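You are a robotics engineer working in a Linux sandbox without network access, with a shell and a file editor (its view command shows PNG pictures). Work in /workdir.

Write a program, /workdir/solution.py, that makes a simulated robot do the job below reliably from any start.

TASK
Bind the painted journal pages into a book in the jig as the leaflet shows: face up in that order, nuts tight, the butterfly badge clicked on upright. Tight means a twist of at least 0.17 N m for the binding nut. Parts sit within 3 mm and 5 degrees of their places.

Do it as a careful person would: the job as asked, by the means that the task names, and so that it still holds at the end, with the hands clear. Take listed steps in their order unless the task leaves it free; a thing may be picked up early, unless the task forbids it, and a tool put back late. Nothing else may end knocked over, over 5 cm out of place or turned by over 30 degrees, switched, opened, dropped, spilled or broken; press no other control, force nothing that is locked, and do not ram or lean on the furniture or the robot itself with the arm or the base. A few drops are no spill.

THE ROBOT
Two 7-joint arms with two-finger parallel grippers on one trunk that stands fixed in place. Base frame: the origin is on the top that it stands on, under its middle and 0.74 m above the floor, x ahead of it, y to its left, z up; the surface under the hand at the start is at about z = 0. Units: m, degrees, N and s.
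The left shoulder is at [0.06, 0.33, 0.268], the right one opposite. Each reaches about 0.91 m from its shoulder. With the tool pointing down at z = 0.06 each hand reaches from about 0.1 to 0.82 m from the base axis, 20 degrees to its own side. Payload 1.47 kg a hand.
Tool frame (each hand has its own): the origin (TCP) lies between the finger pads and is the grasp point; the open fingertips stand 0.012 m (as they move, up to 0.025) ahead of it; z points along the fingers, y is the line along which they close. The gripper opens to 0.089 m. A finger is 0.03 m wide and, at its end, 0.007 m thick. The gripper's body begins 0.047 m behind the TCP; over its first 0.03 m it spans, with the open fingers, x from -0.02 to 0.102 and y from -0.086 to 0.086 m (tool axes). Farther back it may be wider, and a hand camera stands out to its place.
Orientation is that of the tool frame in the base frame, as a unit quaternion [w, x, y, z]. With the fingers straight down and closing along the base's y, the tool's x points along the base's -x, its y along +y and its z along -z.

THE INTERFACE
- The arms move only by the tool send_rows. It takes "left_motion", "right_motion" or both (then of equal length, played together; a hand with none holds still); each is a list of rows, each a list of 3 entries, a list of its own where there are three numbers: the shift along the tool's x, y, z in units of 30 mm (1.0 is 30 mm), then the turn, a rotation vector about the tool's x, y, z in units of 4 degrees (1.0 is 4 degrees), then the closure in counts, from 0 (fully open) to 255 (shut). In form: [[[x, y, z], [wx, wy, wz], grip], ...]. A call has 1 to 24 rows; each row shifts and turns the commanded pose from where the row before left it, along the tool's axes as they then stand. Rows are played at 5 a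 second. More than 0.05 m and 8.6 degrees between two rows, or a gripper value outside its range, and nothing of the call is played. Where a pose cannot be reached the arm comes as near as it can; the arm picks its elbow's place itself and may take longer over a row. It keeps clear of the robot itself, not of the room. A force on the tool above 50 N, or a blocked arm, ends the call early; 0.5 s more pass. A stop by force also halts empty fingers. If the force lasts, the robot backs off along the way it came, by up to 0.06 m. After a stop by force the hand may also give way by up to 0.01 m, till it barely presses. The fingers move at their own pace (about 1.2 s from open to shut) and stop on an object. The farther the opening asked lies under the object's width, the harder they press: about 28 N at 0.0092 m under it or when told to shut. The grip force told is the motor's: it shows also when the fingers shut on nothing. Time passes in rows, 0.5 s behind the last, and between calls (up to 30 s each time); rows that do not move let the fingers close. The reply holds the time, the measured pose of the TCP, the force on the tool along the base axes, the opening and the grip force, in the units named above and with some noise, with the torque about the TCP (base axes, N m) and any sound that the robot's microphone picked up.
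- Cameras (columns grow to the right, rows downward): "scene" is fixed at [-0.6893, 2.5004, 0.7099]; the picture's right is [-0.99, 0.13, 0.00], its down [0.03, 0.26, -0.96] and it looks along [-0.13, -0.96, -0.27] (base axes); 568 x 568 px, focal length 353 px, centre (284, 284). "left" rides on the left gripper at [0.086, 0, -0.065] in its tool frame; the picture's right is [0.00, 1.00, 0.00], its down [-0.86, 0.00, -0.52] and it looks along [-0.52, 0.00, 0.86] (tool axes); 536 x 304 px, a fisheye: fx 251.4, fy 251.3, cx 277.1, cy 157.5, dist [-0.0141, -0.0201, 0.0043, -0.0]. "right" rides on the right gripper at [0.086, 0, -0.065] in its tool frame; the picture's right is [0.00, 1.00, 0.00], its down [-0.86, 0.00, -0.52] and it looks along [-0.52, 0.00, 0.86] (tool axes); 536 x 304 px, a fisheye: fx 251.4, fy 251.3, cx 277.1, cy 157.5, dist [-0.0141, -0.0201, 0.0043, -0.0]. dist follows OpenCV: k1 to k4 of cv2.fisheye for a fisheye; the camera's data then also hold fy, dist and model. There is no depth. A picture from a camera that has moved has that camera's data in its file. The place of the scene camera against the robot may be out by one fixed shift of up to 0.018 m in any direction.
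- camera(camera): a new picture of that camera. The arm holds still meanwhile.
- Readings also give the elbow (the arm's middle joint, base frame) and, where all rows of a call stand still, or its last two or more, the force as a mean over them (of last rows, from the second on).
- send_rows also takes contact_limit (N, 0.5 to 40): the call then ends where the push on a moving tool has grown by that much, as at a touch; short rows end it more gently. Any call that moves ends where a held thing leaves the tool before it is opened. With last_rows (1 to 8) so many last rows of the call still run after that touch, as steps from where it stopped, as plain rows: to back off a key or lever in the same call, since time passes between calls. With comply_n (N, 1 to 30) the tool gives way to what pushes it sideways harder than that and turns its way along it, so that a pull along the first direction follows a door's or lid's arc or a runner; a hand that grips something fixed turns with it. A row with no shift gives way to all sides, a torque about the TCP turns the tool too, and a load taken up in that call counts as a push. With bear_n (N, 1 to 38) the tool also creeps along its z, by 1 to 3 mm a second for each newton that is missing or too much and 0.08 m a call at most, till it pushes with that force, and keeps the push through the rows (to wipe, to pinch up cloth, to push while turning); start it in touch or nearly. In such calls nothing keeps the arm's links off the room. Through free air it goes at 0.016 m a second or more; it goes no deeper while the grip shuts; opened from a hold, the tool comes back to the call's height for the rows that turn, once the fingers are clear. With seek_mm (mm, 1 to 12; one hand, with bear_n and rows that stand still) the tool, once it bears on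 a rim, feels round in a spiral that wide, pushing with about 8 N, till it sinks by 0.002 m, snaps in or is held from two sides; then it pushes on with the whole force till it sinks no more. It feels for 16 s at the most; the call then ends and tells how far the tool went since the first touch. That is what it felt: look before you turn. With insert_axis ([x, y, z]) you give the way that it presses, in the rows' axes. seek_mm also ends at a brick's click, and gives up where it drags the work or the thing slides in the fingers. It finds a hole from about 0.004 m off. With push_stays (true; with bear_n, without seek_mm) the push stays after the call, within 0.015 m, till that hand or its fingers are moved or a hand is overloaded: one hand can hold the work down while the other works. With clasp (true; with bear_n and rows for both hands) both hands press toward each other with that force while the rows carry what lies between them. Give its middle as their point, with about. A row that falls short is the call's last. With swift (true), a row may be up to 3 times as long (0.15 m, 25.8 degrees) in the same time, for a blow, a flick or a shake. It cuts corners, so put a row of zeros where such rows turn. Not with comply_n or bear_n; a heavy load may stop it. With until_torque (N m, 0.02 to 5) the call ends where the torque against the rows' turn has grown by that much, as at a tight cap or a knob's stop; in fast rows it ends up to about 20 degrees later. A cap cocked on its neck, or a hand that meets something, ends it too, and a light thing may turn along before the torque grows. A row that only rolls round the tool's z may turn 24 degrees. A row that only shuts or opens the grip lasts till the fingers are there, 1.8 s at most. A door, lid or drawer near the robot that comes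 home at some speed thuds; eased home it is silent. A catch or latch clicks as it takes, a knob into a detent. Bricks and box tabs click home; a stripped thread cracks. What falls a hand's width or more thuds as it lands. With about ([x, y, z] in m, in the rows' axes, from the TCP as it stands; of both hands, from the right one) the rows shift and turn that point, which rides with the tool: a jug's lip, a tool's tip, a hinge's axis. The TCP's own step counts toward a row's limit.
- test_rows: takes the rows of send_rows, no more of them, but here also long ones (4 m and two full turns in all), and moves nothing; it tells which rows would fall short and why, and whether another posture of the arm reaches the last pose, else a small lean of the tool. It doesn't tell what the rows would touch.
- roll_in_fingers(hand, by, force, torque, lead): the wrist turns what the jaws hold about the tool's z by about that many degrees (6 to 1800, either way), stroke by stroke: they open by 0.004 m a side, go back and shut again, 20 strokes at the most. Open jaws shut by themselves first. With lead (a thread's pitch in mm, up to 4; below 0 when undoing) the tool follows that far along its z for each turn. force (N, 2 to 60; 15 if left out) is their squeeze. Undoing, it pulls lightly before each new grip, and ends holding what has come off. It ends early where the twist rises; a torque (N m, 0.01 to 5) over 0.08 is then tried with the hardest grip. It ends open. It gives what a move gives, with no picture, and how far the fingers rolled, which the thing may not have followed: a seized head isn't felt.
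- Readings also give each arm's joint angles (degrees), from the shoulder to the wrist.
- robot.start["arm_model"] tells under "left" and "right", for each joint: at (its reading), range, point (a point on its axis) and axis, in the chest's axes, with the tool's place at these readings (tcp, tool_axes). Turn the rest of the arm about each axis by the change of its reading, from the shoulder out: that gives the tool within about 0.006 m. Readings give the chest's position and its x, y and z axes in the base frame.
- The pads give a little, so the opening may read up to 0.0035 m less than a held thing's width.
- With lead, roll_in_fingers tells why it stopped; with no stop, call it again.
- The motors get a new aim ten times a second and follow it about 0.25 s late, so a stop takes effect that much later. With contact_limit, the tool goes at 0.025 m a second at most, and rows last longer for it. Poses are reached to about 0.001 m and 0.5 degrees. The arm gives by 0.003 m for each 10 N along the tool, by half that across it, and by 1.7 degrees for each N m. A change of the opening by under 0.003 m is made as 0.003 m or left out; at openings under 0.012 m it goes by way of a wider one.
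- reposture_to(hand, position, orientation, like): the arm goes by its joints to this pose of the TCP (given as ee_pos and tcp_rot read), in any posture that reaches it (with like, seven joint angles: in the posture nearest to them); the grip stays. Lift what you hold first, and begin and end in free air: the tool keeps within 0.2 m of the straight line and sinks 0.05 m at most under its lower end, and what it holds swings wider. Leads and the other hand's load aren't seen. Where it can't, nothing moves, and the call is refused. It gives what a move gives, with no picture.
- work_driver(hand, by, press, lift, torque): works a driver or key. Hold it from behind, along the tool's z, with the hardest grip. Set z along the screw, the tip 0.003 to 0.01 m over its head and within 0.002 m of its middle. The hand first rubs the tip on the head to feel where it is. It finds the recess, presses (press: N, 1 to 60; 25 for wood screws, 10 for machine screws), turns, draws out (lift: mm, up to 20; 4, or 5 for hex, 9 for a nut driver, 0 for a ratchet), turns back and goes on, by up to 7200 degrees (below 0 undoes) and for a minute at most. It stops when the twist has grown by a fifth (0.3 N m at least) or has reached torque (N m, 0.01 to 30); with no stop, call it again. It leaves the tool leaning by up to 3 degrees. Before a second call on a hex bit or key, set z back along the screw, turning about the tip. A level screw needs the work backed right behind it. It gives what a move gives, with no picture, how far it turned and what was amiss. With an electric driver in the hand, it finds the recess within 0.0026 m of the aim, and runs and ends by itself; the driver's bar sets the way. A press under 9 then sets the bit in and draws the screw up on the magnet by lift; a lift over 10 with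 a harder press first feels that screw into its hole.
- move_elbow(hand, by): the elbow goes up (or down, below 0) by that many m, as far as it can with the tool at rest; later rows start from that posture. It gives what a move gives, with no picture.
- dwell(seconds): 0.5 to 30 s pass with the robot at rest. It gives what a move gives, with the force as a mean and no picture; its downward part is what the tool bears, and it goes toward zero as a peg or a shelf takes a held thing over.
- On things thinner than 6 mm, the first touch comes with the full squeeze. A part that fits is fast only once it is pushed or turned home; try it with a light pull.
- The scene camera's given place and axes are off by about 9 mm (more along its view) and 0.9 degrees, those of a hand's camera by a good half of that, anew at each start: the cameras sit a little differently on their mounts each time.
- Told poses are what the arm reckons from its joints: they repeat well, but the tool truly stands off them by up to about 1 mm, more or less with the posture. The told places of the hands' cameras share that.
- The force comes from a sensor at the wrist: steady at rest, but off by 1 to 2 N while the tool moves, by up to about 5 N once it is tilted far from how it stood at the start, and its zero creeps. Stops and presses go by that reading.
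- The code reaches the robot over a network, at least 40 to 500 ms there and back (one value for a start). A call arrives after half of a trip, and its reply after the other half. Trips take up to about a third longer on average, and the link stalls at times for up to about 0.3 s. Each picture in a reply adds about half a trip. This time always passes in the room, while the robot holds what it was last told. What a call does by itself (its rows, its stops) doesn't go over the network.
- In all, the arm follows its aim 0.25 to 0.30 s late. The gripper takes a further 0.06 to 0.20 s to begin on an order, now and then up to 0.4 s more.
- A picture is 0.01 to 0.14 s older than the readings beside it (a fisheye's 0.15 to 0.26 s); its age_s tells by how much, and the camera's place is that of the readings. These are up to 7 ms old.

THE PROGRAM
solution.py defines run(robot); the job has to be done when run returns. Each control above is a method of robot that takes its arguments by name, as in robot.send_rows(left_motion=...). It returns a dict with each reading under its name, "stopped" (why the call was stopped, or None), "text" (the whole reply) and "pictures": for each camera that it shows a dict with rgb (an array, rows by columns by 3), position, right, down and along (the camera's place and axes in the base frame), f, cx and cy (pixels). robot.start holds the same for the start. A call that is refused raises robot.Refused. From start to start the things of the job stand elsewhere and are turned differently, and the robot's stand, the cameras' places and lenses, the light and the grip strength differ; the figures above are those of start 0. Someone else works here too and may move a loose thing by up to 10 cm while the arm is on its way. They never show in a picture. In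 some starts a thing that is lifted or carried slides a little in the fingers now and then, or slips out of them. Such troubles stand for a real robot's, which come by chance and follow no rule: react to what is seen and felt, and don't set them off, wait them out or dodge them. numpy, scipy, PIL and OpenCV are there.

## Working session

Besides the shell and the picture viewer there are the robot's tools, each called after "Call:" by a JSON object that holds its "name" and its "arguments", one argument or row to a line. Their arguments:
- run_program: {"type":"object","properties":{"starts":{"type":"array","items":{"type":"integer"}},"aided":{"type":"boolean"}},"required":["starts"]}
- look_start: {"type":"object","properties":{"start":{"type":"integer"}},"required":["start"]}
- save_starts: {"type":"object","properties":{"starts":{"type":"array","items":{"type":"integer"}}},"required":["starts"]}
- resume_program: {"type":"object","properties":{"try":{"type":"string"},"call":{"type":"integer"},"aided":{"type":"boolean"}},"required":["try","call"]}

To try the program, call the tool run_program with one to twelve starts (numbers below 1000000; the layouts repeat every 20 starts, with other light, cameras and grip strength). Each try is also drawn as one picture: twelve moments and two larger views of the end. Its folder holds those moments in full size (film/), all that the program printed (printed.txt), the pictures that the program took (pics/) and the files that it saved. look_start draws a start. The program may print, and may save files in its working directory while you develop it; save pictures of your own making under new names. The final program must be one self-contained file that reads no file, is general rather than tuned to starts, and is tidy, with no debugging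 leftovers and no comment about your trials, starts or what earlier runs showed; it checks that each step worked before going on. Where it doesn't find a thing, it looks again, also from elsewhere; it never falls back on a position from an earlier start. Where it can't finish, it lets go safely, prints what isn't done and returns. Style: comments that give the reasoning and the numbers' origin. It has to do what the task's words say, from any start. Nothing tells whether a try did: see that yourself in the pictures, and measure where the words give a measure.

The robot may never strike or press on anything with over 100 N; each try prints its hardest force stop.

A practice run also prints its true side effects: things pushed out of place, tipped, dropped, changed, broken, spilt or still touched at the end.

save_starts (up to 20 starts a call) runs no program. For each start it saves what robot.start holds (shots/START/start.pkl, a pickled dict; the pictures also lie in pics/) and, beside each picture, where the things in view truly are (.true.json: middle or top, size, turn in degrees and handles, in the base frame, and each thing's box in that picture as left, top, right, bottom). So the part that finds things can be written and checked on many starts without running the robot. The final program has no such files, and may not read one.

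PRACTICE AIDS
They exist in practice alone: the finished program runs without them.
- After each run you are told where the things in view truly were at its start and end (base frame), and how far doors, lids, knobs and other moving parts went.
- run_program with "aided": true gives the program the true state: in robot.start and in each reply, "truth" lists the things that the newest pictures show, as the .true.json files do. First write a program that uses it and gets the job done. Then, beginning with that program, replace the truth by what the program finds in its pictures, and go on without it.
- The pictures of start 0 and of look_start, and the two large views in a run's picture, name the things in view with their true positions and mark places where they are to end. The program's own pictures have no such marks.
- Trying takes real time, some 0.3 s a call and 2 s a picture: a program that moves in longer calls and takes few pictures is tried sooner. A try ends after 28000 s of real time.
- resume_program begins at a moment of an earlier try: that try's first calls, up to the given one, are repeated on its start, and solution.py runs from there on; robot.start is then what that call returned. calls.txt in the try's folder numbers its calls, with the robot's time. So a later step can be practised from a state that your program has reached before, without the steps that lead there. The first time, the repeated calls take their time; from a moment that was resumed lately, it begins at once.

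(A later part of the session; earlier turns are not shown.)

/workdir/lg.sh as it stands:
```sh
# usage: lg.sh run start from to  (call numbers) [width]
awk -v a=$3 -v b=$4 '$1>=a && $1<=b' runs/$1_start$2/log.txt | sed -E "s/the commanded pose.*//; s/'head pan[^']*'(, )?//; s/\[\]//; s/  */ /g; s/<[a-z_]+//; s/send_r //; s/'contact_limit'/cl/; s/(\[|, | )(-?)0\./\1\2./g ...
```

```bash
cd /workdir && sh lg.sh 035 195 100 165 200; cat src/f_job.py | sed -n 1,330p
```

```text
 100 163.0 take_sheet r [.259 -.3459 .0626] w .0248 F [-1.1 .2 .1] 
 101 165.3 take_sheet r {cl: 5} [.2573 -.3173 .0426] w .0248 F [-1.3 .4 .1] 
 102 166.7 take_sheet r [.2576 -.3152 .0698] w .0251 F [-1.3 -.4 -.1] 
 103 168.2 take_sheet r [.2575 -.3145 .0688] w .0025 F [-1.8 .3 .0] 
 104 169.5 take_sheet r [.2568 -.3143 .1292] w .0025 F [-1.9 .2 .1] 
 105 172.7 thread_sheet r [.3359 -.0396 .1296] w .0025 F [-2.4 .3 .0] 
 106 174.3 go_to_lookout repost l [.2996 .1862 .1998] w .0887 F [-.5 -1.2 -.2] [-8 -41 20 156 36 71 -112] 
 108 175.9 go_to_lookout l [.3 .1866 .0828] w .0887 F [-.4 -1.0 -.5] 
 109 177.2 thread_sheet r [.2851 .0104 .0973] w .0025 F [-2.3 .5 -.1] 
 111 178.4 see_held_sheet camera left #19
 111 178.4 fit see_held_sheet [.2844 .0818 .087 ] y-0.3 tilt10.1 sh0.36 | TRUE red pa [.284 .083 .084] y-90.0 t10 z[.072 .097]
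 111 178.4 fit see_held_sheet [.283 .0841 .0865] y0.1 tilt10.1 sh0.89 | TRUE red pa [.284 .083 .084] y-90.0 t10 z[.072 .097]
 111 178.4 fit see_held_sheet [.2836 .0985 .0839] y-0.1 tilt10.0 sh0.40 
 111 178.4 fit see_held_sheet [.2835 .0616 .0904] y0.1 tilt10.0 sh0.47 
 111 178.4 fit see_held_sheet [.3066 .084 .0871] y0.1 tilt9.8 sh0.26 
 112 180.1 thread_sheet r [.2877 .007 .0865] w .0025 F [-2.2 .7 .0] 
 114 181.3 see_held_sheet camera left #20
 114 181.3 fit see_held_sheet [.2852 .0813 .0756] y0.1 tilt10.0 sh0.88 | TRUE red pa [.286 .081 .074] y-90.0 t10 z[.061 .086]
 115 183.5 thread_sheet r {cl: 5} [.2872 .007 .075] w .0025 F [-2.3 .6 -.2] 
 117 184.8 see_held_sheet camera left #21
 117 184.8 fit see_held_sheet [.285 .0811 .0645] y0.1 tilt9.8 sh0.80 | TRUE red pa [.286 .081 .063] y-90.0 t10 z[.05 .075]
 118 186.8 thread_sheet r {cl: 5} [.2875 .0068 .0672] w .0025 F [-2.2 .5 -.1] 
 119 188.0 release_sheet r [.2873 .0069 .0672] w .0121 F [-2.6 .5 -.3] 
 120 189.3 release_sheet r {cl: 5} [.2874 .0085 .0618] w .0121 F [-2.0 .5 .0] 
 121 191.0 release_sheet r {cl: 5} [.2874 -.0163 .0622] w .0121 F [-1.8 .4 .0] 
 122 192.0 release_sheet r [.2867 -.0262 .0763] w .0121 F [-1.5 .5 -.2] 
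 123 193.1 release_sheet r [.2864 -.0259 .1493] w .0121 F [-2.0 .7 -.1] 
 125 194.3 bind_sheet camera left #22
 125 194.3 fit bind_sheet [.2856 .0809 .0349] y0.1 tilt0.6 sh0.86 | TRUE red pa [.286 .08 .033] y-90.0 t0 z[.032 .035]
 125 194.3 PRINT done lay the red page on the posts
 126 196.0 look_at l [.2999 .1857 .2006] w .0887 F [.2 -1.0 -.2] 
 127 197.7 look_at repost l [.2795 .5758 .2999] w .0887 F [.2 -.4 -.1] [-44 -29 -3 132 -1 77 -137] 
 129 198.8 look_at l [.2796 .5755 .2998] w .0887 F [-.2 -.7 -.1] 
 130 200.1 look_at r [.2873 -.0263 .1993] w .0121 F [-1.9 .7 -.1] 
 131 203.3 look_at repost r [.3792 .3635 .1997] w .0121 F [-.3 .4 -.3] [67 50 -2 55 -1 56 6] 
 133 204.6 look_at r [.3796 .363 .141] w .0121 F [-.7 .5 -.1] 
 134 206.6 look_at r [.3794 .3629 .1411] w .0883 F [-.6 .7 -.4] 
 136 207.8 look_at camera right #23
 136 207.8 fit examine [.4102 .4148 .0315] y-3.1 tilt0.0 sh0.95 | TRUE yellow [.409 .415 .03] y-93.0 t0 z[.029 .032]
 137 211.0 take_sheet r [.3802 .3632 .2002] w .0883 F [-.8 .0 -.3] 
 138 213.6 take_sheet repost r [.4048 .3235 .2006] w .0883 F [-1.6 .9 -.2] [61 33 0 92 82 21 -8] 
 140 215.2 take_sheet r [.4057 .3238 .1124] w .0883 F [-1.1 .8 -.5] 
 142 216.4 check_still_there camera right #24
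 142 216.4 fit check_still_there [.4099 .4147 .0315] y-3.1 tilt0.0 sh0.87 | TRUE yellow [.409 .415 .03] y-93.0 t0 z[.029 .032]
 143 219.1 take_sheet r [.4051 .3238 .063] w .0248 F [-1.4 .4 .0] 
 144 220.5 take_sheet r {cl: 5} [.4057 .3302 .0583] w .0248 F [-1.8 .3 .5] ["stopped in row 4 (right hand): the force on the tool changed by as much as was asked; 
 145 221.5 take_sheet r [.4046 .3239 .0612] w .0248 F [-1.5 .6 -.3] 
 145 221.5 PRINT the finger met something on its way under the yellow page
 146 222.8 make_safe r [.4045 .3235 .0996] w .0248 F [-1.5 .6 -.3] 
 147 224.2 look_at r [.4042 .3234 .1993] w .0248 F [-1.6 .7 -.2] 
 148 226.8 look_at repost r [.3812 .3645 .2001] w .0248 F [-.7 .6 -.3] [66 50 0 55 -2 56 6] 
 150 228.2 look_at r [.3807 .3636 .1412] w .0248 F [-.5 .6 -.2] 
 151 230.2 look_at r [.3806 .3635 .1411] w .0887 F [-.5 .6 -.1] 
 153 231.4 look_at camera right #25
 153 231.4 fit examine [.41 .4145 .0315] y-3.1 tilt0.0 sh0.93 | TRUE yellow [.409 .415 .03] y-93.0 t0 z[.029 .032]
 154 234.5 take_sheet r [.3809 .3634 .2004] w .0887 F [-.1 .6 -.7] 
 155 237.0 take_sheet repost r [.4056 .3231 .2005] w .0887 F [-1.4 .6 -.3] [57 33 4 92 81 20 -8] 
 157 238.7 take_sheet r [.4047 .3235 .1128] w .0887 F [-1.3 .7 -.4] 
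 159 240.0 check_still_there camera right #26
 159 240.0 fit check_still_there [.4096 .4149 .0315] y-3.0 tilt0.0 sh0.86 | TRUE yellow [.409 .415 .03] y-93.0 t0 z[.029 .032]
 160 242.8 take_sheet r [.4047 .3234 .063] w .0251 F [-1.3 .9 -.4] 
 161 244.2 take_sheet r {cl: 5} [.4056 .3288 .0583] w .0251 F [-1.4 .4 .2] ["stopped in row 4 (right hand): the force on the tool changed by as much as was asked; 
 162 245.2 take_sheet r [.4041 .3234 .0623] w .0251 F [-1.3 .7 -.3] 
 162 245.2 PRINT the finger met something on its way under the yellow page
 163 246.5 make_safe r [.4046 .3229 .1004] w .0251 F [-1.5 .7 -.3] 
 164 247.9 look_at r [.4049 .3234 .2004] w .0251 F [-1.1 .9 .0] 
 165 250.5 look_at repost r [.3804 .3636 .2001] w .0251 F [-.3 .5 -.3] [66 50 0 55 -2 56 7] 


# ---------------------------------------------------------------------------------------------
# The job
# ---------------------------------------------------------------------------------------------
TRIES = 8
CARRY_HEIGHT = 0.10    # of the TCP with a small part: its underside then passes 12 mm over the posts
# A sheet or the strip may catch where the posts' thread ends. Drawn against the posts and back, to
# and fro, its holes pass over their middle and it drops.
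JIGGLE = 0.0025 * np.array([Y, -Y, Y, 0 * Y, X, -X, X, 0 * X])
TIGHT = 0.24           # N m; the task asks for 0.17, and the pads slip on a nut at about 0.35


class Binder:
    def __init__(self, robot):
        self.bench, self.readings = Bench(), dict(robot.start, clicked=False)
        self.left, self.right = (Arm(robot, hand, self.readings, self.bench.solids) for hand in ("left", "right"))
        self.left.other, self.right.other = self.right, self.left
        self.book = {}        # for each arm, where its own camera and joints put the book
        self.lookout = None   # the left hand's pose over the spine, its posture, and the book seen from there
        self.held = None      # the arm that holds a part, the part, and the grip
        self.way_back = None  # by which a held sheet goes back on a rest
        self.bound_for_book = False   # whether it is held so that it can go on the posts
        self.surveys = 0
        self.failures = 0     # of the present step

    # Finding things
    def take_survey(self):
        """Pictures of the whole board and of the table by the robot; each time from other stations."""
        shift, swing = [((0, 0), 0), ((-0.04, 0.06), 25), ((0.02, -0.06), -25)][self.surveys % 3]
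        self.surveys += 1
        views = {}
        for arm, side in ((self.left, 1), (self.right, -1)):
            arm.other.park()
            views[arm] = []
            for x, y, yaw in ((0.34, 0.13, 0), (0.34, 0.36, 0), (0.19, 0.12, 180), (0.24, 0.45, 180)):
                place = np.array([x + shift[0], side * (y + shift[1]), 0.24])
                poses = [Pose(place, turn(Z, yaw + swing + off) @ turn(Y, 8) @ DOWN) for off in (0, -20, 20, -40, 40)]
                if arm.begin([[pose] for pose in poses], [0, 0.3, 0.3, 0.6, 0.6]) is not None:
                    views[arm].append(arm.picture())
        return views

    def note_survey(self, views, names, anyhow=False):
        """Sheets come first, as their paintings could be taken for the small parts."""
        self.bench.loose = [part for part in self.bench.loose if part.name not in names]
        for name in sorted(names, key=lambda name: name not in SHEETS):
            self.bench.note([part for view in views[self.left] + views[self.right]
                             for part in self.bench.detect(view, name, view.camera().p, (0.22, 0.3), anyhow)])

    def calibrate_over(self, arm, near, survey):
        """Roll the wrist over the jig to calibrate the camera, and find the posts with it."""
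        arm.other.park()
        arm.lens.reset()
        centre = at_height(near.p, 0.15)
        if arm.begin([[Pose(centre, turn(Z, first + 90 * k) @ DOWN) for k in range(4)] for first in range(0, 360, 30)]) is None:
            raise Trouble(f"the {arm.hand} hand cannot be rolled over the jig")
        views = [arm.picture()]
        for _ in range(3):
            arm.play(arm.aim.toward(arm.aim.turned(turn(Z, 90), centre), 4))
            views.append(arm.picture())
        cover = calibrate(views, near, survey)
        if cover is None or fit_posts(views, cover) is None:
            raise Trouble(f"the {arm.hand} camera does not make out the back cover and its posts")
        self.book[arm] = cover

    def find_everything(self):
        views = self.take_survey()
        all_views = views[self.left] + views[self.right]
        near = find_back_cover(all_views)
        if near is None:
            raise Trouble("the jig with the back cover is not to be seen")
        for arm in (self.right, self.left):
            self.calibrate_over(arm, near, views[arm])
        book = self.book[self.left]
        # The board's long edges tell its turn better than the small cover does.
        board = fit(all_views, rectangle(BOARD_HALF, BOARD_TOP), level(book.point(-JIG_ON_BOARD), BOARD_TOP, book.yaw),
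                    flat_spread(0.002, 1), reaches=(5, 4, 4))[0]
        self.bench.jig = level(book.p, REST_TOP, board.yaw)
        self.bench.bound = [Part("back cover", level(book.p, REST_TOP + SHEETS["back cover"][1], book.yaw))]
        self.note_survey(views, [*list(SHEETS)[1:], *SMALL_PARTS])
        self.bench.rests = []
        for part in self.bench.loose:
            self.bench.note_rests(part)
        self.choose_lookout()

    def choose_lookout(self):
        """Put the left camera over the spine line, where it sees both posts and a sheet above them."""
        book = self.book[self.left]
        camera = at_height(book.point([0, HOLE_ACROSS]), 0.175)
        turns = [book.R @ turn(Z, yaw) @ turn(X, -lean) @ turn(Z, 90) @ DOWN for yaw in (0, -15, 15) for lean in (22, 12)]
        poses = [Pose(camera - R @ CAMERA_ON_TOOL, R, FULL_OPENING) for R in turns]
        index = self.left.begin([[pose] for pose in poses], 0.1 * np.arange(len(poses)))
        if index is None:
            raise Trouble("the left camera cannot be brought over the posts")
        # The posts stand in the back cover, whose long edges give their place better than they do.
        cover, share, _ = fit([self.left.picture()], outline_of("back cover"), book, flat_spread(0.003, 1))
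        if share < 0.5:
            raise Trouble("the left camera does not make out the back cover")
        self.lookout = poses[index], self.left.posture, cover

    def go_to_lookout(self):
        """Always in the same posture, so that the arm's own errors are the same as well."""
        pose, posture, _ = self.lookout
        if np.linalg.norm(self.left.aim.p - pose.p) > 1e-4 and not self.left.travel([pose], posture):
            raise Trouble("the left camera cannot be brought over the posts")
        self.left.set_opening(FULL_OPENING)

    def arms_for(self, part):
        """The arms that may handle a part, the nearer first; the left one has to watch the sheets go on."""
        if part.name in SHEETS:
            return [self.right]
        return [self.left, self.right] if part.frame.p[1] > 0.2 else [self.right, self.left]

    def look_at(self, part, toward=None):
        for arm in self.arms_for(part):
            arm.other.park()
            view = arm.look_at(part.frame.p, 0.2 if part.name in SHEETS else 0.16, toward)
            if view:
                return view
        raise Trouble(f"no camera can be brought over the {part.name}")

    def look_aslant(self, part):
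        """A second view that tells heights: from where the jig hides nothing, and across the strip."""
        away = (part.frame.p - self.bench.jig.p) * [1, 1, 0]
        return self.look_at(part, self.bench.way_out(part) if part.name == STRIP else away / (np.linalg.norm(away) + 1e-9))

    def examine(self, part):
        """Look at a part from right above and note just how it lies; returns whether it is there.

        It is sought far enough around to be found after a move of 10 cm.
        """
        bench = self.bench
        for _ in range(3):
            aimed, view = part.frame.p, self.look_at(part)
            seen = bench.detect(view, part.name, aimed, 0.12, anyhow=True)
            if not seen:
                return False
            # Of two nuts, the nearer one is meant.
            best = max(seen, key=lambda other: other.score - 15 * (part.name == NUT) * np.linalg.norm((other.frame.p - aimed)[:2]))
            part.frame = best.frame
            if np.linalg.norm((part.frame.p - aimed)[:2]) < 0.03:
                break
        if part.name in (NUT, BADGE):
            part.frame = bench.resting(part.name, part.frame.p, np.eye(3))
        part.frame, share, _ = fit([view], outline_of(part.name), part.frame, flat_spread(0.003, 2))
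        if part.name == BADGE:
            part.frame = butterfly_heading(view, part.frame)
        elif part.name == NUT:
            if share < 0.7:   # its outline is not round: it may lean on an edge or stand on its rim
                frame = silhouette_pose([view, self.look_aslant(part)], NUT, level(part.middle(), part.middle()[2]))
                if frame is None and best.score <= GUESS:
                    return False
                if frame is not None and Part(NUT, frame).tilt() > 12:
                    part.frame = bench.resting(NUT, Part(NUT, frame).middle(), frame.R)
        elif share < 0.6 or np.linalg.norm(part.frame.p - bench.homes.get(part.name, part.frame).p) > 0.005:
            views = [view, self.look_aslant(part)]   # it is off its rest, and may be tilted
            if part.name == STRIP:
                frame = strip_pose(views, best.frame, (0, BOARD_TOP, STRIP_REST_TOP, bench.book_top()))
            else:
                guesses = strongest([(best.score, best.frame), *find_sheets_anyhow(view, part.name, aimed, np.full(2, 0.12))], 0.025)
                frame = sheet_pose(views, part.name, [frame for _, frame in guesses[:4]])
            if frame is None:
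                return False
            part.frame = frame
        # Nuts that were seen from afar may be misplaced, and one may have been moved to where the fingers are to go.
        bench.loose = [other for other in bench.loose if other is part or other.name != NUT
                       or np.linalg.norm((other.frame.p - part.frame.p)[:2]) > 0.06]
        bench.note(bench.detect(view, NUT, aimed, 0.12, anyhow=part.name == NUT))
        return True

    def locate(self, name):
        """A loose part of that name, just examined. If none is where it was, the whole table is searched anew."""
        bench = self.bench
        for search in (False, True):
            if search:
                self.note_survey(self.take_survey(), [name], anyhow=True)
            for part in sorted((part for part in bench.loose if part.name == name), key=lambda part: -part.score):
                if self.examine(part):
                    return part
                bench.loose.remove(part)
        raise Trouble(f"no {name} is to be seen")

    def check_still_there(self, arm, part):
        """A last look from just above the part: someone may have moved it while the arm was on its way."""
        view = arm.picture()
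        if part.name in SHEETS:
            frame, share, _ = fit([view], outline_of(part.name), part.frame, flat_spread(0.003, 1), reaches=(5, 3, 2))
            there = share > 0.2 and np.linalg.norm(frame.p - part.frame.p) < 0.008
        elif part.name == STRIP:
            there = is_brown(view, part.frame)
        else:   # a pixel is about half a millimetre here
            there = any(np.linalg.norm(view.project(other.middle()) - view.project(part.middle())) < 12
                        for other in self.bench.detect(view, part.name, part.frame.p, 0.02, anyhow=True))
        if not there:
            raise Trouble(f"the {part.name} no longer shows where it was")

    def variety(self, count):
        """Costs that make each new attempt at a step prefer other ways than the last one did."""
        return np.random.default_rng(self.failures).uniform(0, 0.15 * min(self.failures, 3), count)

    def check_hold(self):
        arm, part, _ = self.held
        if not arm.holds(*grip_width(part.name)):
            raise Trouble(f"the {arm.hand} hand does not hold the {part.name}")

    # Sheets
    def ways_to_book(self, part, solids):
        """(cost, way to take it, way back, whole path) for a sheet held well and by its fore edge."""
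        ways = []
        for cost, way, _, _ in clear_ways(part, 0, SCOOPS, solids):
            low = sheet_over(self.book[self.right], way.grip, 0.048)
            release = letting_go(low, way.grip.carried_by(low), SHEETS[part.name][0], self.bench.book_top())
            if hand_clearance([low, *release], solids).min() > ROOM:
                ways.append((cost, way, way, [*way.corners(), *self.waypoints(part, way.grip), low, release[-1]]))
        return ways[:80]

    def ways_to_rest(self, part, solids):
        """The same for laying a sheet on a rest from which it can go to the book; for that, any edge will do."""
        homes = [home for home in self.bench.free_homes(part) if self.ways_to_book(home, solids)]
        ways = []
        for quarter in range(4):
            for (cost, way, scoop, hold), home in product(clear_ways(part, quarter, SCOOPS + TIGHT_SCOOPS, solids)[:30], homes):
                back = sheet_way(home, quarter, (*SCOOPS[2][:3], *scoop[3:]), *hold)
                if hand_clearance(back.poses(), solids).min() > ROOM:
                    path = [*way.corners(), *back.corners()[::-1], station(back.above)]
                    ways.append((cost + np.linalg.norm(back.under.p - way.under.p), way, back, path))
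        return ways

    def waypoints(self, part, grip):
        """Poses that bring a sheet, above all parts, to where it waits for the left camera.

        No finger gets under a sheet that has slipped out and lies flat on the bare board. So the way
        leads over the strip's end or the white page and on beside the jig, where an edge would stay up.
        """
        book = self.book[self.right]
        side = np.clip(book.local(part.frame.p)[1], -0.2, 0.2)
        return [sheet_over(book, grip, 0.11).shifted(book.R @ [x, y, 0]) for x, y in ((0.07, side), (0.05, -0.05))]

    def take_sheet(self, arm, part, to_book):
        """Lift a sheet by its faces; returns whether the arm has a way to."""
        arm.other.park()
        ways = (self.ways_to_book if to_book else self.ways_to_rest)(part, self.bench.solids(without=part))
        index = arm.begin([item[3] for item in ways], [item[0] for item in ways] + self.variety(len(ways)))
        if index is None:
            return False
        _, way, self.way_back, _ = ways[index]
        self.check_still_there(arm, part)
        arm.move(way.above, way.before)
        if not arm.feel(way.under, step=0.005) and np.linalg.norm(arm.aim.p - way.under.p) > 0.003:
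            arm.move(way.before)
            raise Trouble(f"the finger met something on its way under the {part.name}")
        arm.play(way.arc)   # in three quick rows: tipped slowly, the sheet hops forward on its rest
        arm.set_opening(0)
        if not arm.holds(*grip_width(part.name)):
            self.withdraw(arm, way)
            raise Trouble(f"the jaws did not shut on the {part.name} alone")
        self.held, self.bound_for_book = (arm, part, way.grip), to_book
        arm.move(way.lifted, step=0.02)
        return True

    def withdraw(self, arm, way):
        arm.set_opening(way.under.opening)
        arm.move(*way.poses()[::-1], step=0.007)

    def return_sheet(self):
        """Lay the held sheet down, by the reverse of the way that it would be taken from there."""
        (arm, part, _), way = self.held, self.way_back
        height = max(arm.aim.p[2], way.lifted.p[2])
        arm.play(arm.line([arm.aim.raised_to(height), way.lifted.raised_to(height)], 0.03))
        arm.feel(way.arc[-1].opened(0), step=0.005)
        self.held, part.frame = None, way.sheet
        self.withdraw(arm, way)

    def fetch_sheet(self, name):
        for other in filter(self.bench.in_the_way, list(self.bench.loose)) if self.failures < 2 else []:
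            if self.examine(other) and self.bench.in_the_way(other):
                self.bring_into_the_open(other)
        part = self.locate(name)
        if self.take_sheet(self.right, part, to_book=True):
            return
        if not any(self.take_sheet(arm, part, to_book=False) for arm in (self.left, self.right)):
            raise Trouble(f"there is no way to get a finger under the {name}")
        self.return_sheet()
        if not (self.examine(part) and self.take_sheet(self.right, part, to_book=True)):
            raise Trouble(f"the {name} did not come to lie on a rest")

    def see_held_sheet(self, search):
        """Correct the grip by what the left camera shows of the sheet."""
        arm, part, grip = self.held
        view, tool = self.left.picture(), arm.measured()
        guess, outline = grip.carried_by(tool), outline_of(part.name)
        starts = [guess]
        if search:
            half = np.full(2, SHEETS[part.name][0])
            found = find_rectangles(view, guess, half, np.full(2, 0.03), np.arange(-12, 13, 1.5), 0.001, 0.2)
            starts += [frame for _, frame in found if spine_shows(view, frame, part.name)][:4]
        spread = np.array([0.003, 0.003, 0.003, 0.02, 0.02, 0.03])
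        frame, share, _ = best_fit([view], outline, starts, spread, (6, 3, 2, 1.5))
        if share < 0.4 or not spine_shows(view, frame, part.name):
            raise Trouble(f"the left camera does not make out the {part.name} in the hand")
        self.held = arm, part, frame.in_hand(tool)
        return frame

    def thread_sheet(self):
        """Bring the held sheet's holes over the posts and lower it onto them, all by sight.

        The sheet gives in the pinch, so the wrist cannot feel whether the posts have gone in.
        """
        arm, part, grip = self.held
        book = self.lookout[2]
        arm.move(*self.waypoints(part, grip))
        self.check_hold()
        part.frame = grip.carried_by(arm.aim)   # the left arm is to keep clear of it
        self.go_to_lookout()
        if self.failures % 2:   # a miss may have shifted the back cover, which has 1 mm of play in the jig
            book = fit_posts([self.left.picture()], book) or book
        arm.move(sheet_over(book, grip, POST_TOP + 0.018))
        self.see_held_sheet(search=True)
        holes = np.array([[-HOLE_ALONG, HOLE_ACROSS], [HOLE_ALONG, HOLE_ACROSS]])
        for allowed in np.linspace(0.0006, 0.001, 6):   # the holes have 1 mm to spare
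            arm.settle(sheet_over(book, self.held[2], POST_TOP + 0.007))
            miss = self.see_held_sheet(search=False).point(holes) - book.point(holes)
            if np.linalg.norm(miss[:, :2], axis=1).max() < allowed:
                break
        else:
            raise Trouble(f"the holes of the {part.name} do not come to rest over the posts")
        grip, over = self.held[2], arm.aim
        arm.feel(over.shifted(-0.011 * Z), step=0.002)
        if self.see_held_sheet(search=False).point(holes)[:, 2].max() > POST_TOP - 0.001:
            self.held = arm, part, grip
```

```bash
cd /workdir && cat src/f_job.py | sed -n 330,700p
```

```text
            self.held = arm, part, grip
            arm.move(over.shifted(0.01 * Z))
            raise Trouble(f"the {part.name} did not go onto the posts")
        arm.feel(over.shifted(-0.019 * Z), step=0.002)

    def release_sheet(self):
        arm, part, grip = self.held
        book, (half, thick) = self.lookout[2], SHEETS[part.name]
        sheet, floor = grip.carried_by(arm.aim), self.bench.book_top()
        opened, dipped, back = letting_go(arm.aim, sheet, half, floor)
        self.held = None
        self.bench.loose.remove(part)
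        self.bench.bound.append(Part(part.name, level(book.p, floor + thick, book.yaw)))
        arm.set_opening(opened.opening)
        arm.feel(dipped, step=0.002)
        arm.feel(back, step=0.005)
        arm.play([arm.aim.shifted(turn(Z, sheet.yaw) @ [0, -0.01, 0.015])])
        arm.lift_to(0.15)

    def bind_sheet(self, name):
        if self.bench.bound[-1].name != name:
            if not self.held:
                self.fetch_sheet(name)
            self.thread_sheet()
            self.release_sheet()
        place = self.bench.bound[-1].frame
        self.go_to_lookout()
        view = self.left.picture()
        frame, share, _ = fit([view], outline_of(name), place, np.array([0.002, 0.002, 0.003, 0.03, 0.03, 0.02]))
        if share < 0.4 or np.linalg.norm(frame.p - place.p) > 0.003 or not spine_shows(view, frame, name):
            self.press(place.point([0, HOLE_ACROSS - 0.005]), strokes=JIGGLE)
            self.right.park()
            raise Trouble(f"the {name} does not lie flat on the posts")

    def press(self, spot, force=7, strokes=(), yaws=range(0, 360, 45)):
        """Press straight down on a spot with the right hand's shut fingertips; returns the height felt.

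        Pressing more lightly, the tips then go through the strokes. They grip better than wood does,
        and so they drag a part along.
        """
        arm = self.right
        self.left.park()
        touches = [Pose(spot + tip_reach(0) * Z, turn(Z, yaw) @ DOWN) for yaw in yaws]
        index = arm.begin([[touch.shifted(0.04 * Z), touch, *map(touch.shifted, strokes)] for touch in touches])
        if index is None:
            raise Trouble("the right hand cannot be brought over the book")
        arm.set_opening(0)
        arm.move(touches[index].shifted(0.02 * Z))
        arm.feel(touches[index].shifted(0.008 * Z), step=0.005)
        arm.bear_till_at_rest(force)
        if len(strokes):
            arm.play(arm.line(list(map(arm.aim.shifted, strokes)), 0.002), bear_n=5)
            arm.resync()
            arm.bear_till_at_rest(force)
        height = arm.measured().p[2] - tip_reach(0)
        arm.rise(0.04)
        return height

    # Small parts
    def small_ways(self, part, places, awkward):
        """Paths (over the part, at it, lifted, over a place, at it) that keep the hand clear, with costs.

        With awkward, the hand may also lean and take the part off its middle.
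        """
        solids, walls = self.bench.solids(without=part), self.bench.walls_round(part)
        ways, width = [], SMALL_PARTS[part.name][0]
        yaws, leans, offsets = np.arange(0, 360, 30) + self.bench.jig.yaw, (0,), [[(0, 0)]]
        if awkward:
            leans, offsets = range(-50, 51, 10), [list(product(np.arange(-0.016, 0.017, 0.002), (0, 0.0024, -0.003)))]
        if part.name == STRIP:   # where it is taken along its length matters to the arm, not to the hand
            yaws = np.array([0, 180]) + part.frame.yaw
            offsets = [[(aside, 0)] for aside in [0, -0.02, 0.02] + [-0.045, 0.045] * awkward]
        elif part.tilt() > 1:   # the jaws then have to close along its level diameter
            yaws = np.array([90, 270]) + heading(part.frame.R[:, 1])
        for yaw, lean, choices in product(yaws, leans, offsets):
            grasps = []
            for aside, higher in choices:
                grasp = grasp_from_above(part, yaw, lean, aside, higher)
                if grasp is None:
                    continue
                poses = [grasp.shifted(0.012 * k * Z) for k in range(4)] + [grasp.opened(width)]
                if hand_clearance(poses, solids).min() > 0.0008:
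                    gap = min(hand_clearance(poses, walls).min(), 0.008)
                    grasps.append((abs(lean) / 60 + 15 * abs(aside) + 70 * max(higher, 0) - 50 * gap, grasp))
            if not grasps:
                continue
            cost, grasp = min(grasps, key=lambda item: item[0])
            ends = [part.frame.in_hand(grasp).tool_for(place) for place in places]
            gaps = hand_clearance([end.opened(grasp.opening) for end in ends], solids)
            # Little turning is best, and a nut that is let go aslant may skid.
            costs = [0.05 * np.linalg.norm(rotation_vector(grasp.R.T @ end.R)) + Part(part.name, place).tilt() / 200
                     for end, place in zip(ends, places)]
            for i in [i for i in np.argsort(costs) if gaps[i] > 0.0008][:3]:
                ways.append((cost + costs[i], [grasp.shifted(0.036 * Z), grasp, grasp.raised_to(CARRY_HEIGHT).opened(0),
                                               ends[i].raised_to(CARRY_HEIGHT), ends[i]]))
        return ways

    def carry(self, arm, part, places, awkward=False):
        """Take a small part from above and bring it over one of the places; returns that, or None with no way."""
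        arm.other.park()
        ways = self.small_ways(part, places, awkward)
        index = arm.begin([path for _, path in ways], [cost for cost, _ in ways] + self.variety(len(ways)), awkward)
        if index is None:
            return None
        above, grasp, _, over, end = ways[index][1]
        self.check_still_there(arm, part)
        arm.move(above, grasp.shifted(0.015 * Z))
        if not arm.feel(grasp) and np.linalg.norm(arm.aim.p - grasp.p) > 0.003:
            raise Trouble(f"the fingers met something on their way down to the {part.name}")
        arm.set_opening(0)
        self.held = arm, part, part.frame.in_hand(arm.aim)
        if not arm.holds(*grip_width(part.name)):
            self.let_go()
            raise Trouble(f"the jaws did not shut on the {part.name} as it was seen")
        arm.lift_to(CARRY_HEIGHT, step=0.015)
        arm.move(over, step=0.025)
        self.check_hold()
        return part.frame.in_hand(grasp).carried_by(end)

    def see_held_part(self):
        """Correct the grip by what the hand's own camera shows: a part may slide or turn between the pads."""
        arm, part, grip = self.held
        view, tool, outline = arm.picture(), arm.measured(), outline_of(part.name)
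        self.check_hold()
        centred = Frame(grip.p * [1, 0, 1], grip.R)   # the jaws centre it along their closing line
        starts = [Frame(centred.p + [dx, 0, dz], centred.R).carried_by(tool) for dx, dz in product((0, -0.003, 0.003), repeat=2)]
        spread = np.array([0.003, 0.003, 0.002, 0.03, 0.03, 0.02])
        frame, share, _ = best_fit([view], outline, starts, spread, (5, 3, 2))
        if share < 0.3:
            raise Trouble(f"the {arm.hand} camera does not make out the {part.name} in the hand")
        self.held = arm, part, frame.in_hand(tool)
        return view

    def let_go(self):
        """Open round the held small part, which stands on something, and rise from it."""
        arm, part, grip = self.held
        part.frame, self.held = grip.carried_by(arm.aim), None
        arm.set_opening(SMALL_PARTS[part.name][0] + 0.012)
        arm.rise(0.04)

    def set_down(self, place):
        arm, _, grip = self.held
        low = grip.tool_for(place)
        arm.move(low.raised_to(max(arm.aim.p[2], CARRY_HEIGHT)), low.shifted(0.012 * Z))
        arm.feel(low.shifted(-0.003 * Z), step=0.002)
        self.let_go()

    def bring_into_the_open(self, part):
        """Lay a part that no plumb hand can take to the book flat on the open board.

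        A nut that is let go at up to 40 degrees falls flat; only beyond 65 would it stay on its rim.
        """
        spot, on_edge = self.bench.free_place(part.frame.p), part.name == STRIP and abs(part.frame.R[2, 1]) > 0.7
        if part.name == STRIP:   # the hand cannot take out a slant across its width
            turns = [turn(X, np.degrees(np.arcsin(part.frame.R[2, 1])))]
        else:
            turns = [turn(Y, tilt) for tilt in ((0, 20, 40, 140, 160, 180) if part.tilt() > 1 else (0,))]
        places = [self.bench.resting(part.name, spot, turn(Z, yaw) @ R) for yaw in range(0, 360, 90) for R in turns]
        for arm in [] if on_edge else self.arms_for(part):
            place = self.carry(arm, part, places, awkward=True)
            if place:
                return self.set_down(place)
        if part.name != STRIP:
            raise Trouble(f"neither hand can take the {part.name} where it lies")
        self.drag_strip(part)

    def drag_strip(self, part):
        """Draw the strip away from what it lies against; if it stands on edge, that topples it."""
        way, yaws = self.bench.way_out(part), part.frame.yaw + np.array([0, 180])
        top = part.middle() + extent(STRIP, part.frame.R[2]) * Z
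        # The tips are 13 mm thick, so they still bear on it if they are set off by half of that.
        spots = [top + aside * way for aside in (0, 0.003, 0.006)]
        gaps = hand_clearance([Pose(spot + tip_reach(0) * Z, turn(Z, yaws[0]) @ DOWN) for spot in spots], self.bench.walls_round(part))
        self.press(spots[np.argmax(np.minimum(gaps, 0.002))], strokes=[0.03 * way], yaws=yaws)
        part.frame = level(part.frame.p + 0.03 * way, part.frame.p[2], part.frame.yaw)

    def fetch(self, name, local, top, yaws):
        """Bring a small part over its place in the book; returns the arm and that place."""
        part = self.locate(name)
        for moves in range(4):
            # Where the direct way keeps failing, it may be too tight.
            if part.tilt() < 1 and (moves or self.failures % 3 != 2):
                for arm in self.arms_for(part):
                    place = self.carry(arm, part, [self.in_book(arm, local, top, yaw) for yaw in yaws])
                    if place:
                        return arm, place
            self.bring_into_the_open(part)
            if not self.examine(part):
                break
        raise Trouble(f"the {name} cannot be taken to the book")

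    def in_book(self, arm, local, top, yaw=0):
        book = self.book[arm]
        return level(book.point(local), top, book.yaw + yaw)

    def seen_in_book(self, name, local, top):
        """The part of that name if a look from above shows it at that place in the book; else None."""
        self.left.park()
        place, reach = self.in_book(self.right, local, top), np.full(2, 0.008)
        view = self.right.look_at(place.p, 0.17 if name == STRIP else 0.14)
        if view is None:
            raise Trouble("the right camera cannot be brought over the book")
        # A post fills a nut's hole now, so it is told by its rim alone.
        if name == STRIP:
            found = find_strips(view, place, reach, (-3, 0, 3), 0.001)
        else:
            found = find_discs(view, place, NUT_RADIUS, reach, 0.6) if name == NUT else find_badges(view, place, reach)
        if not found:
            return None
        frame = fit([view], outline_of(name), max(found, key=lambda item: item[0])[1], flat_spread(0.002, 1))[0]
        if np.linalg.norm(frame.p - place.p) > 0.005:   # a part that sits a little high seems shifted
            return None
        self.bench.loose = [part for part in self.bench.loose
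                            if part.name != name or np.linalg.norm((part.frame.p - place.p)[:2]) > 0.02]
        return butterfly_heading(view, frame) if name == BADGE else frame

    def put_in_book(self, name, local, top, put):
        """Have a small part lie at its place, by calling put unless a former attempt has left it there."""
        frame = self.seen_in_book(name, local, top) if self.failures else None
        if frame is None:
            put(local, top)
            frame = self.seen_in_book(name, local, top)
        if frame is None:
            raise Trouble(f"the {name} does not sit at its place in the book")
        return frame

    def put_strip(self, local, top):
        arm, place = self.fetch(STRIP, local, top, (0, 180))
        hover = POST_TOP + STRIP_THICK + 0.004
        # From beside the posts one picture shows both them and the strip, so the camera's errors cancel.
        arm.move(self.held[2].tool_for(level(place.p - 0.03 * self.book[arm].R[:, 1], hover, place.yaw)))
        posts = fit_posts([self.see_held_part()], self.book[arm]) or self.book[arm]
        yaw = posts.yaw + 180 * round((place.yaw - posts.yaw) / 180)
        arm.settle(self.held[2].tool_for(level(posts.point(local), hover, yaw)))
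        self.check_hold()
        low = arm.aim.shifted((top + 0.001 - hover) * Z)
        if not arm.feel(low, step=0.0015) and arm.aim.p[2] > low.p[2] + 0.003:
            arm.bear(5, seek_mm=3)
        if arm.measured().p[2] > low.p[2] + 0.004:
            raise Trouble("the spine strip did not go onto the posts")
        self.let_go()

    def bind_strip(self):
        top = self.bench.book_top() + STRIP_THICK
        self.put_in_book(STRIP, [0, HOLE_ACROSS], top, self.put_strip)
        place = self.in_book(self.right, [0, HOLE_ACROSS], top)
        if all(self.press(place.p, strokes=strokes) > top + 0.002 for strokes in ((), JIGGLE)):
            raise Trouble(f"the {STRIP} does not lie flat")
        self.bench.bound.append(Part(STRIP, place))

    def put_round(self, name, yaws, local, top):
        """Set a nut on its post or the badge on its stud, which it sinks onto by 3 or 4 mm."""
        arm, place = self.fetch(name, local, top, yaws)
        arm.move(self.held[2].tool_for(place).shifted(0.012 * Z))
        self.see_held_part()
        arm.settle(arm.aim.shifted(place.p + 0.007 * Z - self.held[2].carried_by(arm.aim).p))
        self.check_hold()
        arm.bear(6, seek_mm=4)
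        self.check_hold()
        self.let_go()

    def grasp_in_book(self, part, swings):
        """Put the right hand's open fingers round a part in the book, with room to turn it by those angles."""
        arm = self.right
        grasps = [grasp_from_above(part, yaw) for yaw in range(0, 360, 45)]
        paths = [[grasp.shifted(0.04 * Z), grasp, *[grasp.turned(turn(Z, swing), grasp.p) for swing in swings]] for grasp in grasps]
        index = arm.begin(paths)
        if index is None:
            raise Trouble(f"the right hand cannot be brought over the {part.name}")
        arm.move(paths[index][0], grasps[index].shifted(0.015 * Z))
        if not arm.feel(grasps[index]):
            raise Trouble(f"the fingers met something on their way down to the {part.name}")

    def bind_nut(self, post):
        arm, home = self.right, self.bench.book_top() + STRIP_THICK + NUT_HEIGHT
        nut = self.put_in_book(NUT, post, home + THREAD_TRAVEL, partial(self.put_round, NUT, range(0, 360, 90)))
        # A former attempt may have run the nut part of the way down.
        top = self.press(nut.p) if self.failures else nut.p[2]
        self.grasp_in_book(Part(NUT, self.in_book(arm, post, top)), (75, -75))
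        for _ in range(5):   # a call makes nearly three turns
            reply = arm.call("roll_in_fingers", hand=arm.hand, by=1800, force=15, torque=TIGHT, lead=1000 * THREAD_PITCH)
            arm.aim = arm.measured()
            if reply["stopped"]:
                break
        arm.rise(0.04)
        if "rose to the torque" not in (reply["stopped"] or ""):
            raise Trouble(f"the nut did not get tight: {reply['stopped']}")
        if self.press(self.in_book(arm, post, home).p) > home + 0.002:
            raise Trouble("the nut is not down on the strip")
        self.bench.bound.append(Part(NUT, self.in_book(arm, post, home)))

    def bind_badge(self):
        arm, home = self.right, self.bench.book_top() + BADGE_HEIGHT
        badge = self.put_in_book(BADGE, STUD, home, partial(self.put_round, BADGE, (0,)))
        askew = wrap(self.book[arm].yaw - badge.yaw)
        if abs(askew) > 1.5:
            self.grasp_in_book(Part(BADGE, badge), (askew,))
            arm.set_opening(0)
            self.held = arm, Part(BADGE, badge), badge.in_hand(arm.aim)
            arm.move(arm.aim.turned(turn(Z, askew), arm.aim.p))
            self.let_go()
        # Pushed by the jaws, the badge would slide between them before it clicks at about 18 N.
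        self.press(badge.p, force=25)
        if not self.readings["clicked"]:
            raise Trouble("the badge did not click")
        badge = self.seen_in_book(BADGE, STUD, home)
        if badge is None or abs(wrap(self.book[arm].yaw - badge.yaw)) > 4:
            raise Trouble("the badge does not sit upright on its stud")

    # Running the steps
    def make_safe(self):
        """After a mishap: bring the hands up into free air, and put down what cannot go on to the book."""
        for arm in (self.left, self.right):
            arm.lift_to(CARRY_HEIGHT, step=0.015)
        if not self.held:
            return
        arm, part, grip = self.held
        arm.call("dwell", seconds=1.5)   # empty fingers are shut by then
        now = grip.carried_by(arm.measured())
        if arm.read("grip_width") < 0.001:
            self.held, part.frame = None, level(now.p, part.frame.p[2], now.yaw)   # it is to be sought below the hand
        elif part.name not in SHEETS:
            self.set_down(self.bench.resting(part.name, self.bench.free_place(now.p), now.R))
        elif not (self.bound_for_book and arm.holds(*grip_width(part.name))) or self.failures % 3 == 0:
            arm.other.park()
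            self.return_sheet()   # where threading keeps failing, a new grip may help

    def attempt(self, step):
        for self.failures in range(TRIES):
            try:
                if self.failures:
                    self.make_safe()
                step()
                return True
            except Trouble as trouble:
                print(f"  {trouble}")
        return False

    def steps(self):
        yield "find the jig and the parts", self.find_everything
        for name in list(SHEETS)[1:]:
            yield f"lay the {name} on the posts", partial(self.bind_sheet, name)
        yield "lay the spine strip on the posts", self.bind_strip
        yield "tighten the far nut", partial(self.bind_nut, [HOLE_ALONG, HOLE_ACROSS])
        yield "tighten the near nut", partial(self.bind_nut, [-HOLE_ALONG, HOLE_ACROSS])
        yield "click the badge on", self.bind_badge


def run(robot):
    binder = Binder(robot)
    steps = list(binder.steps())
    while steps and binder.attempt(steps[0][1]):
        print(f"done: {steps.pop(0)[0]}")
    if steps:
        print("NOT done: " + "; ".join(text for text, _ in steps))
    try:
        binder.bound_for_book = False
        binder.make_safe()
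        binder.right.park()
        binder.left.park()
    except Trouble as trouble:
        print(trouble)
```

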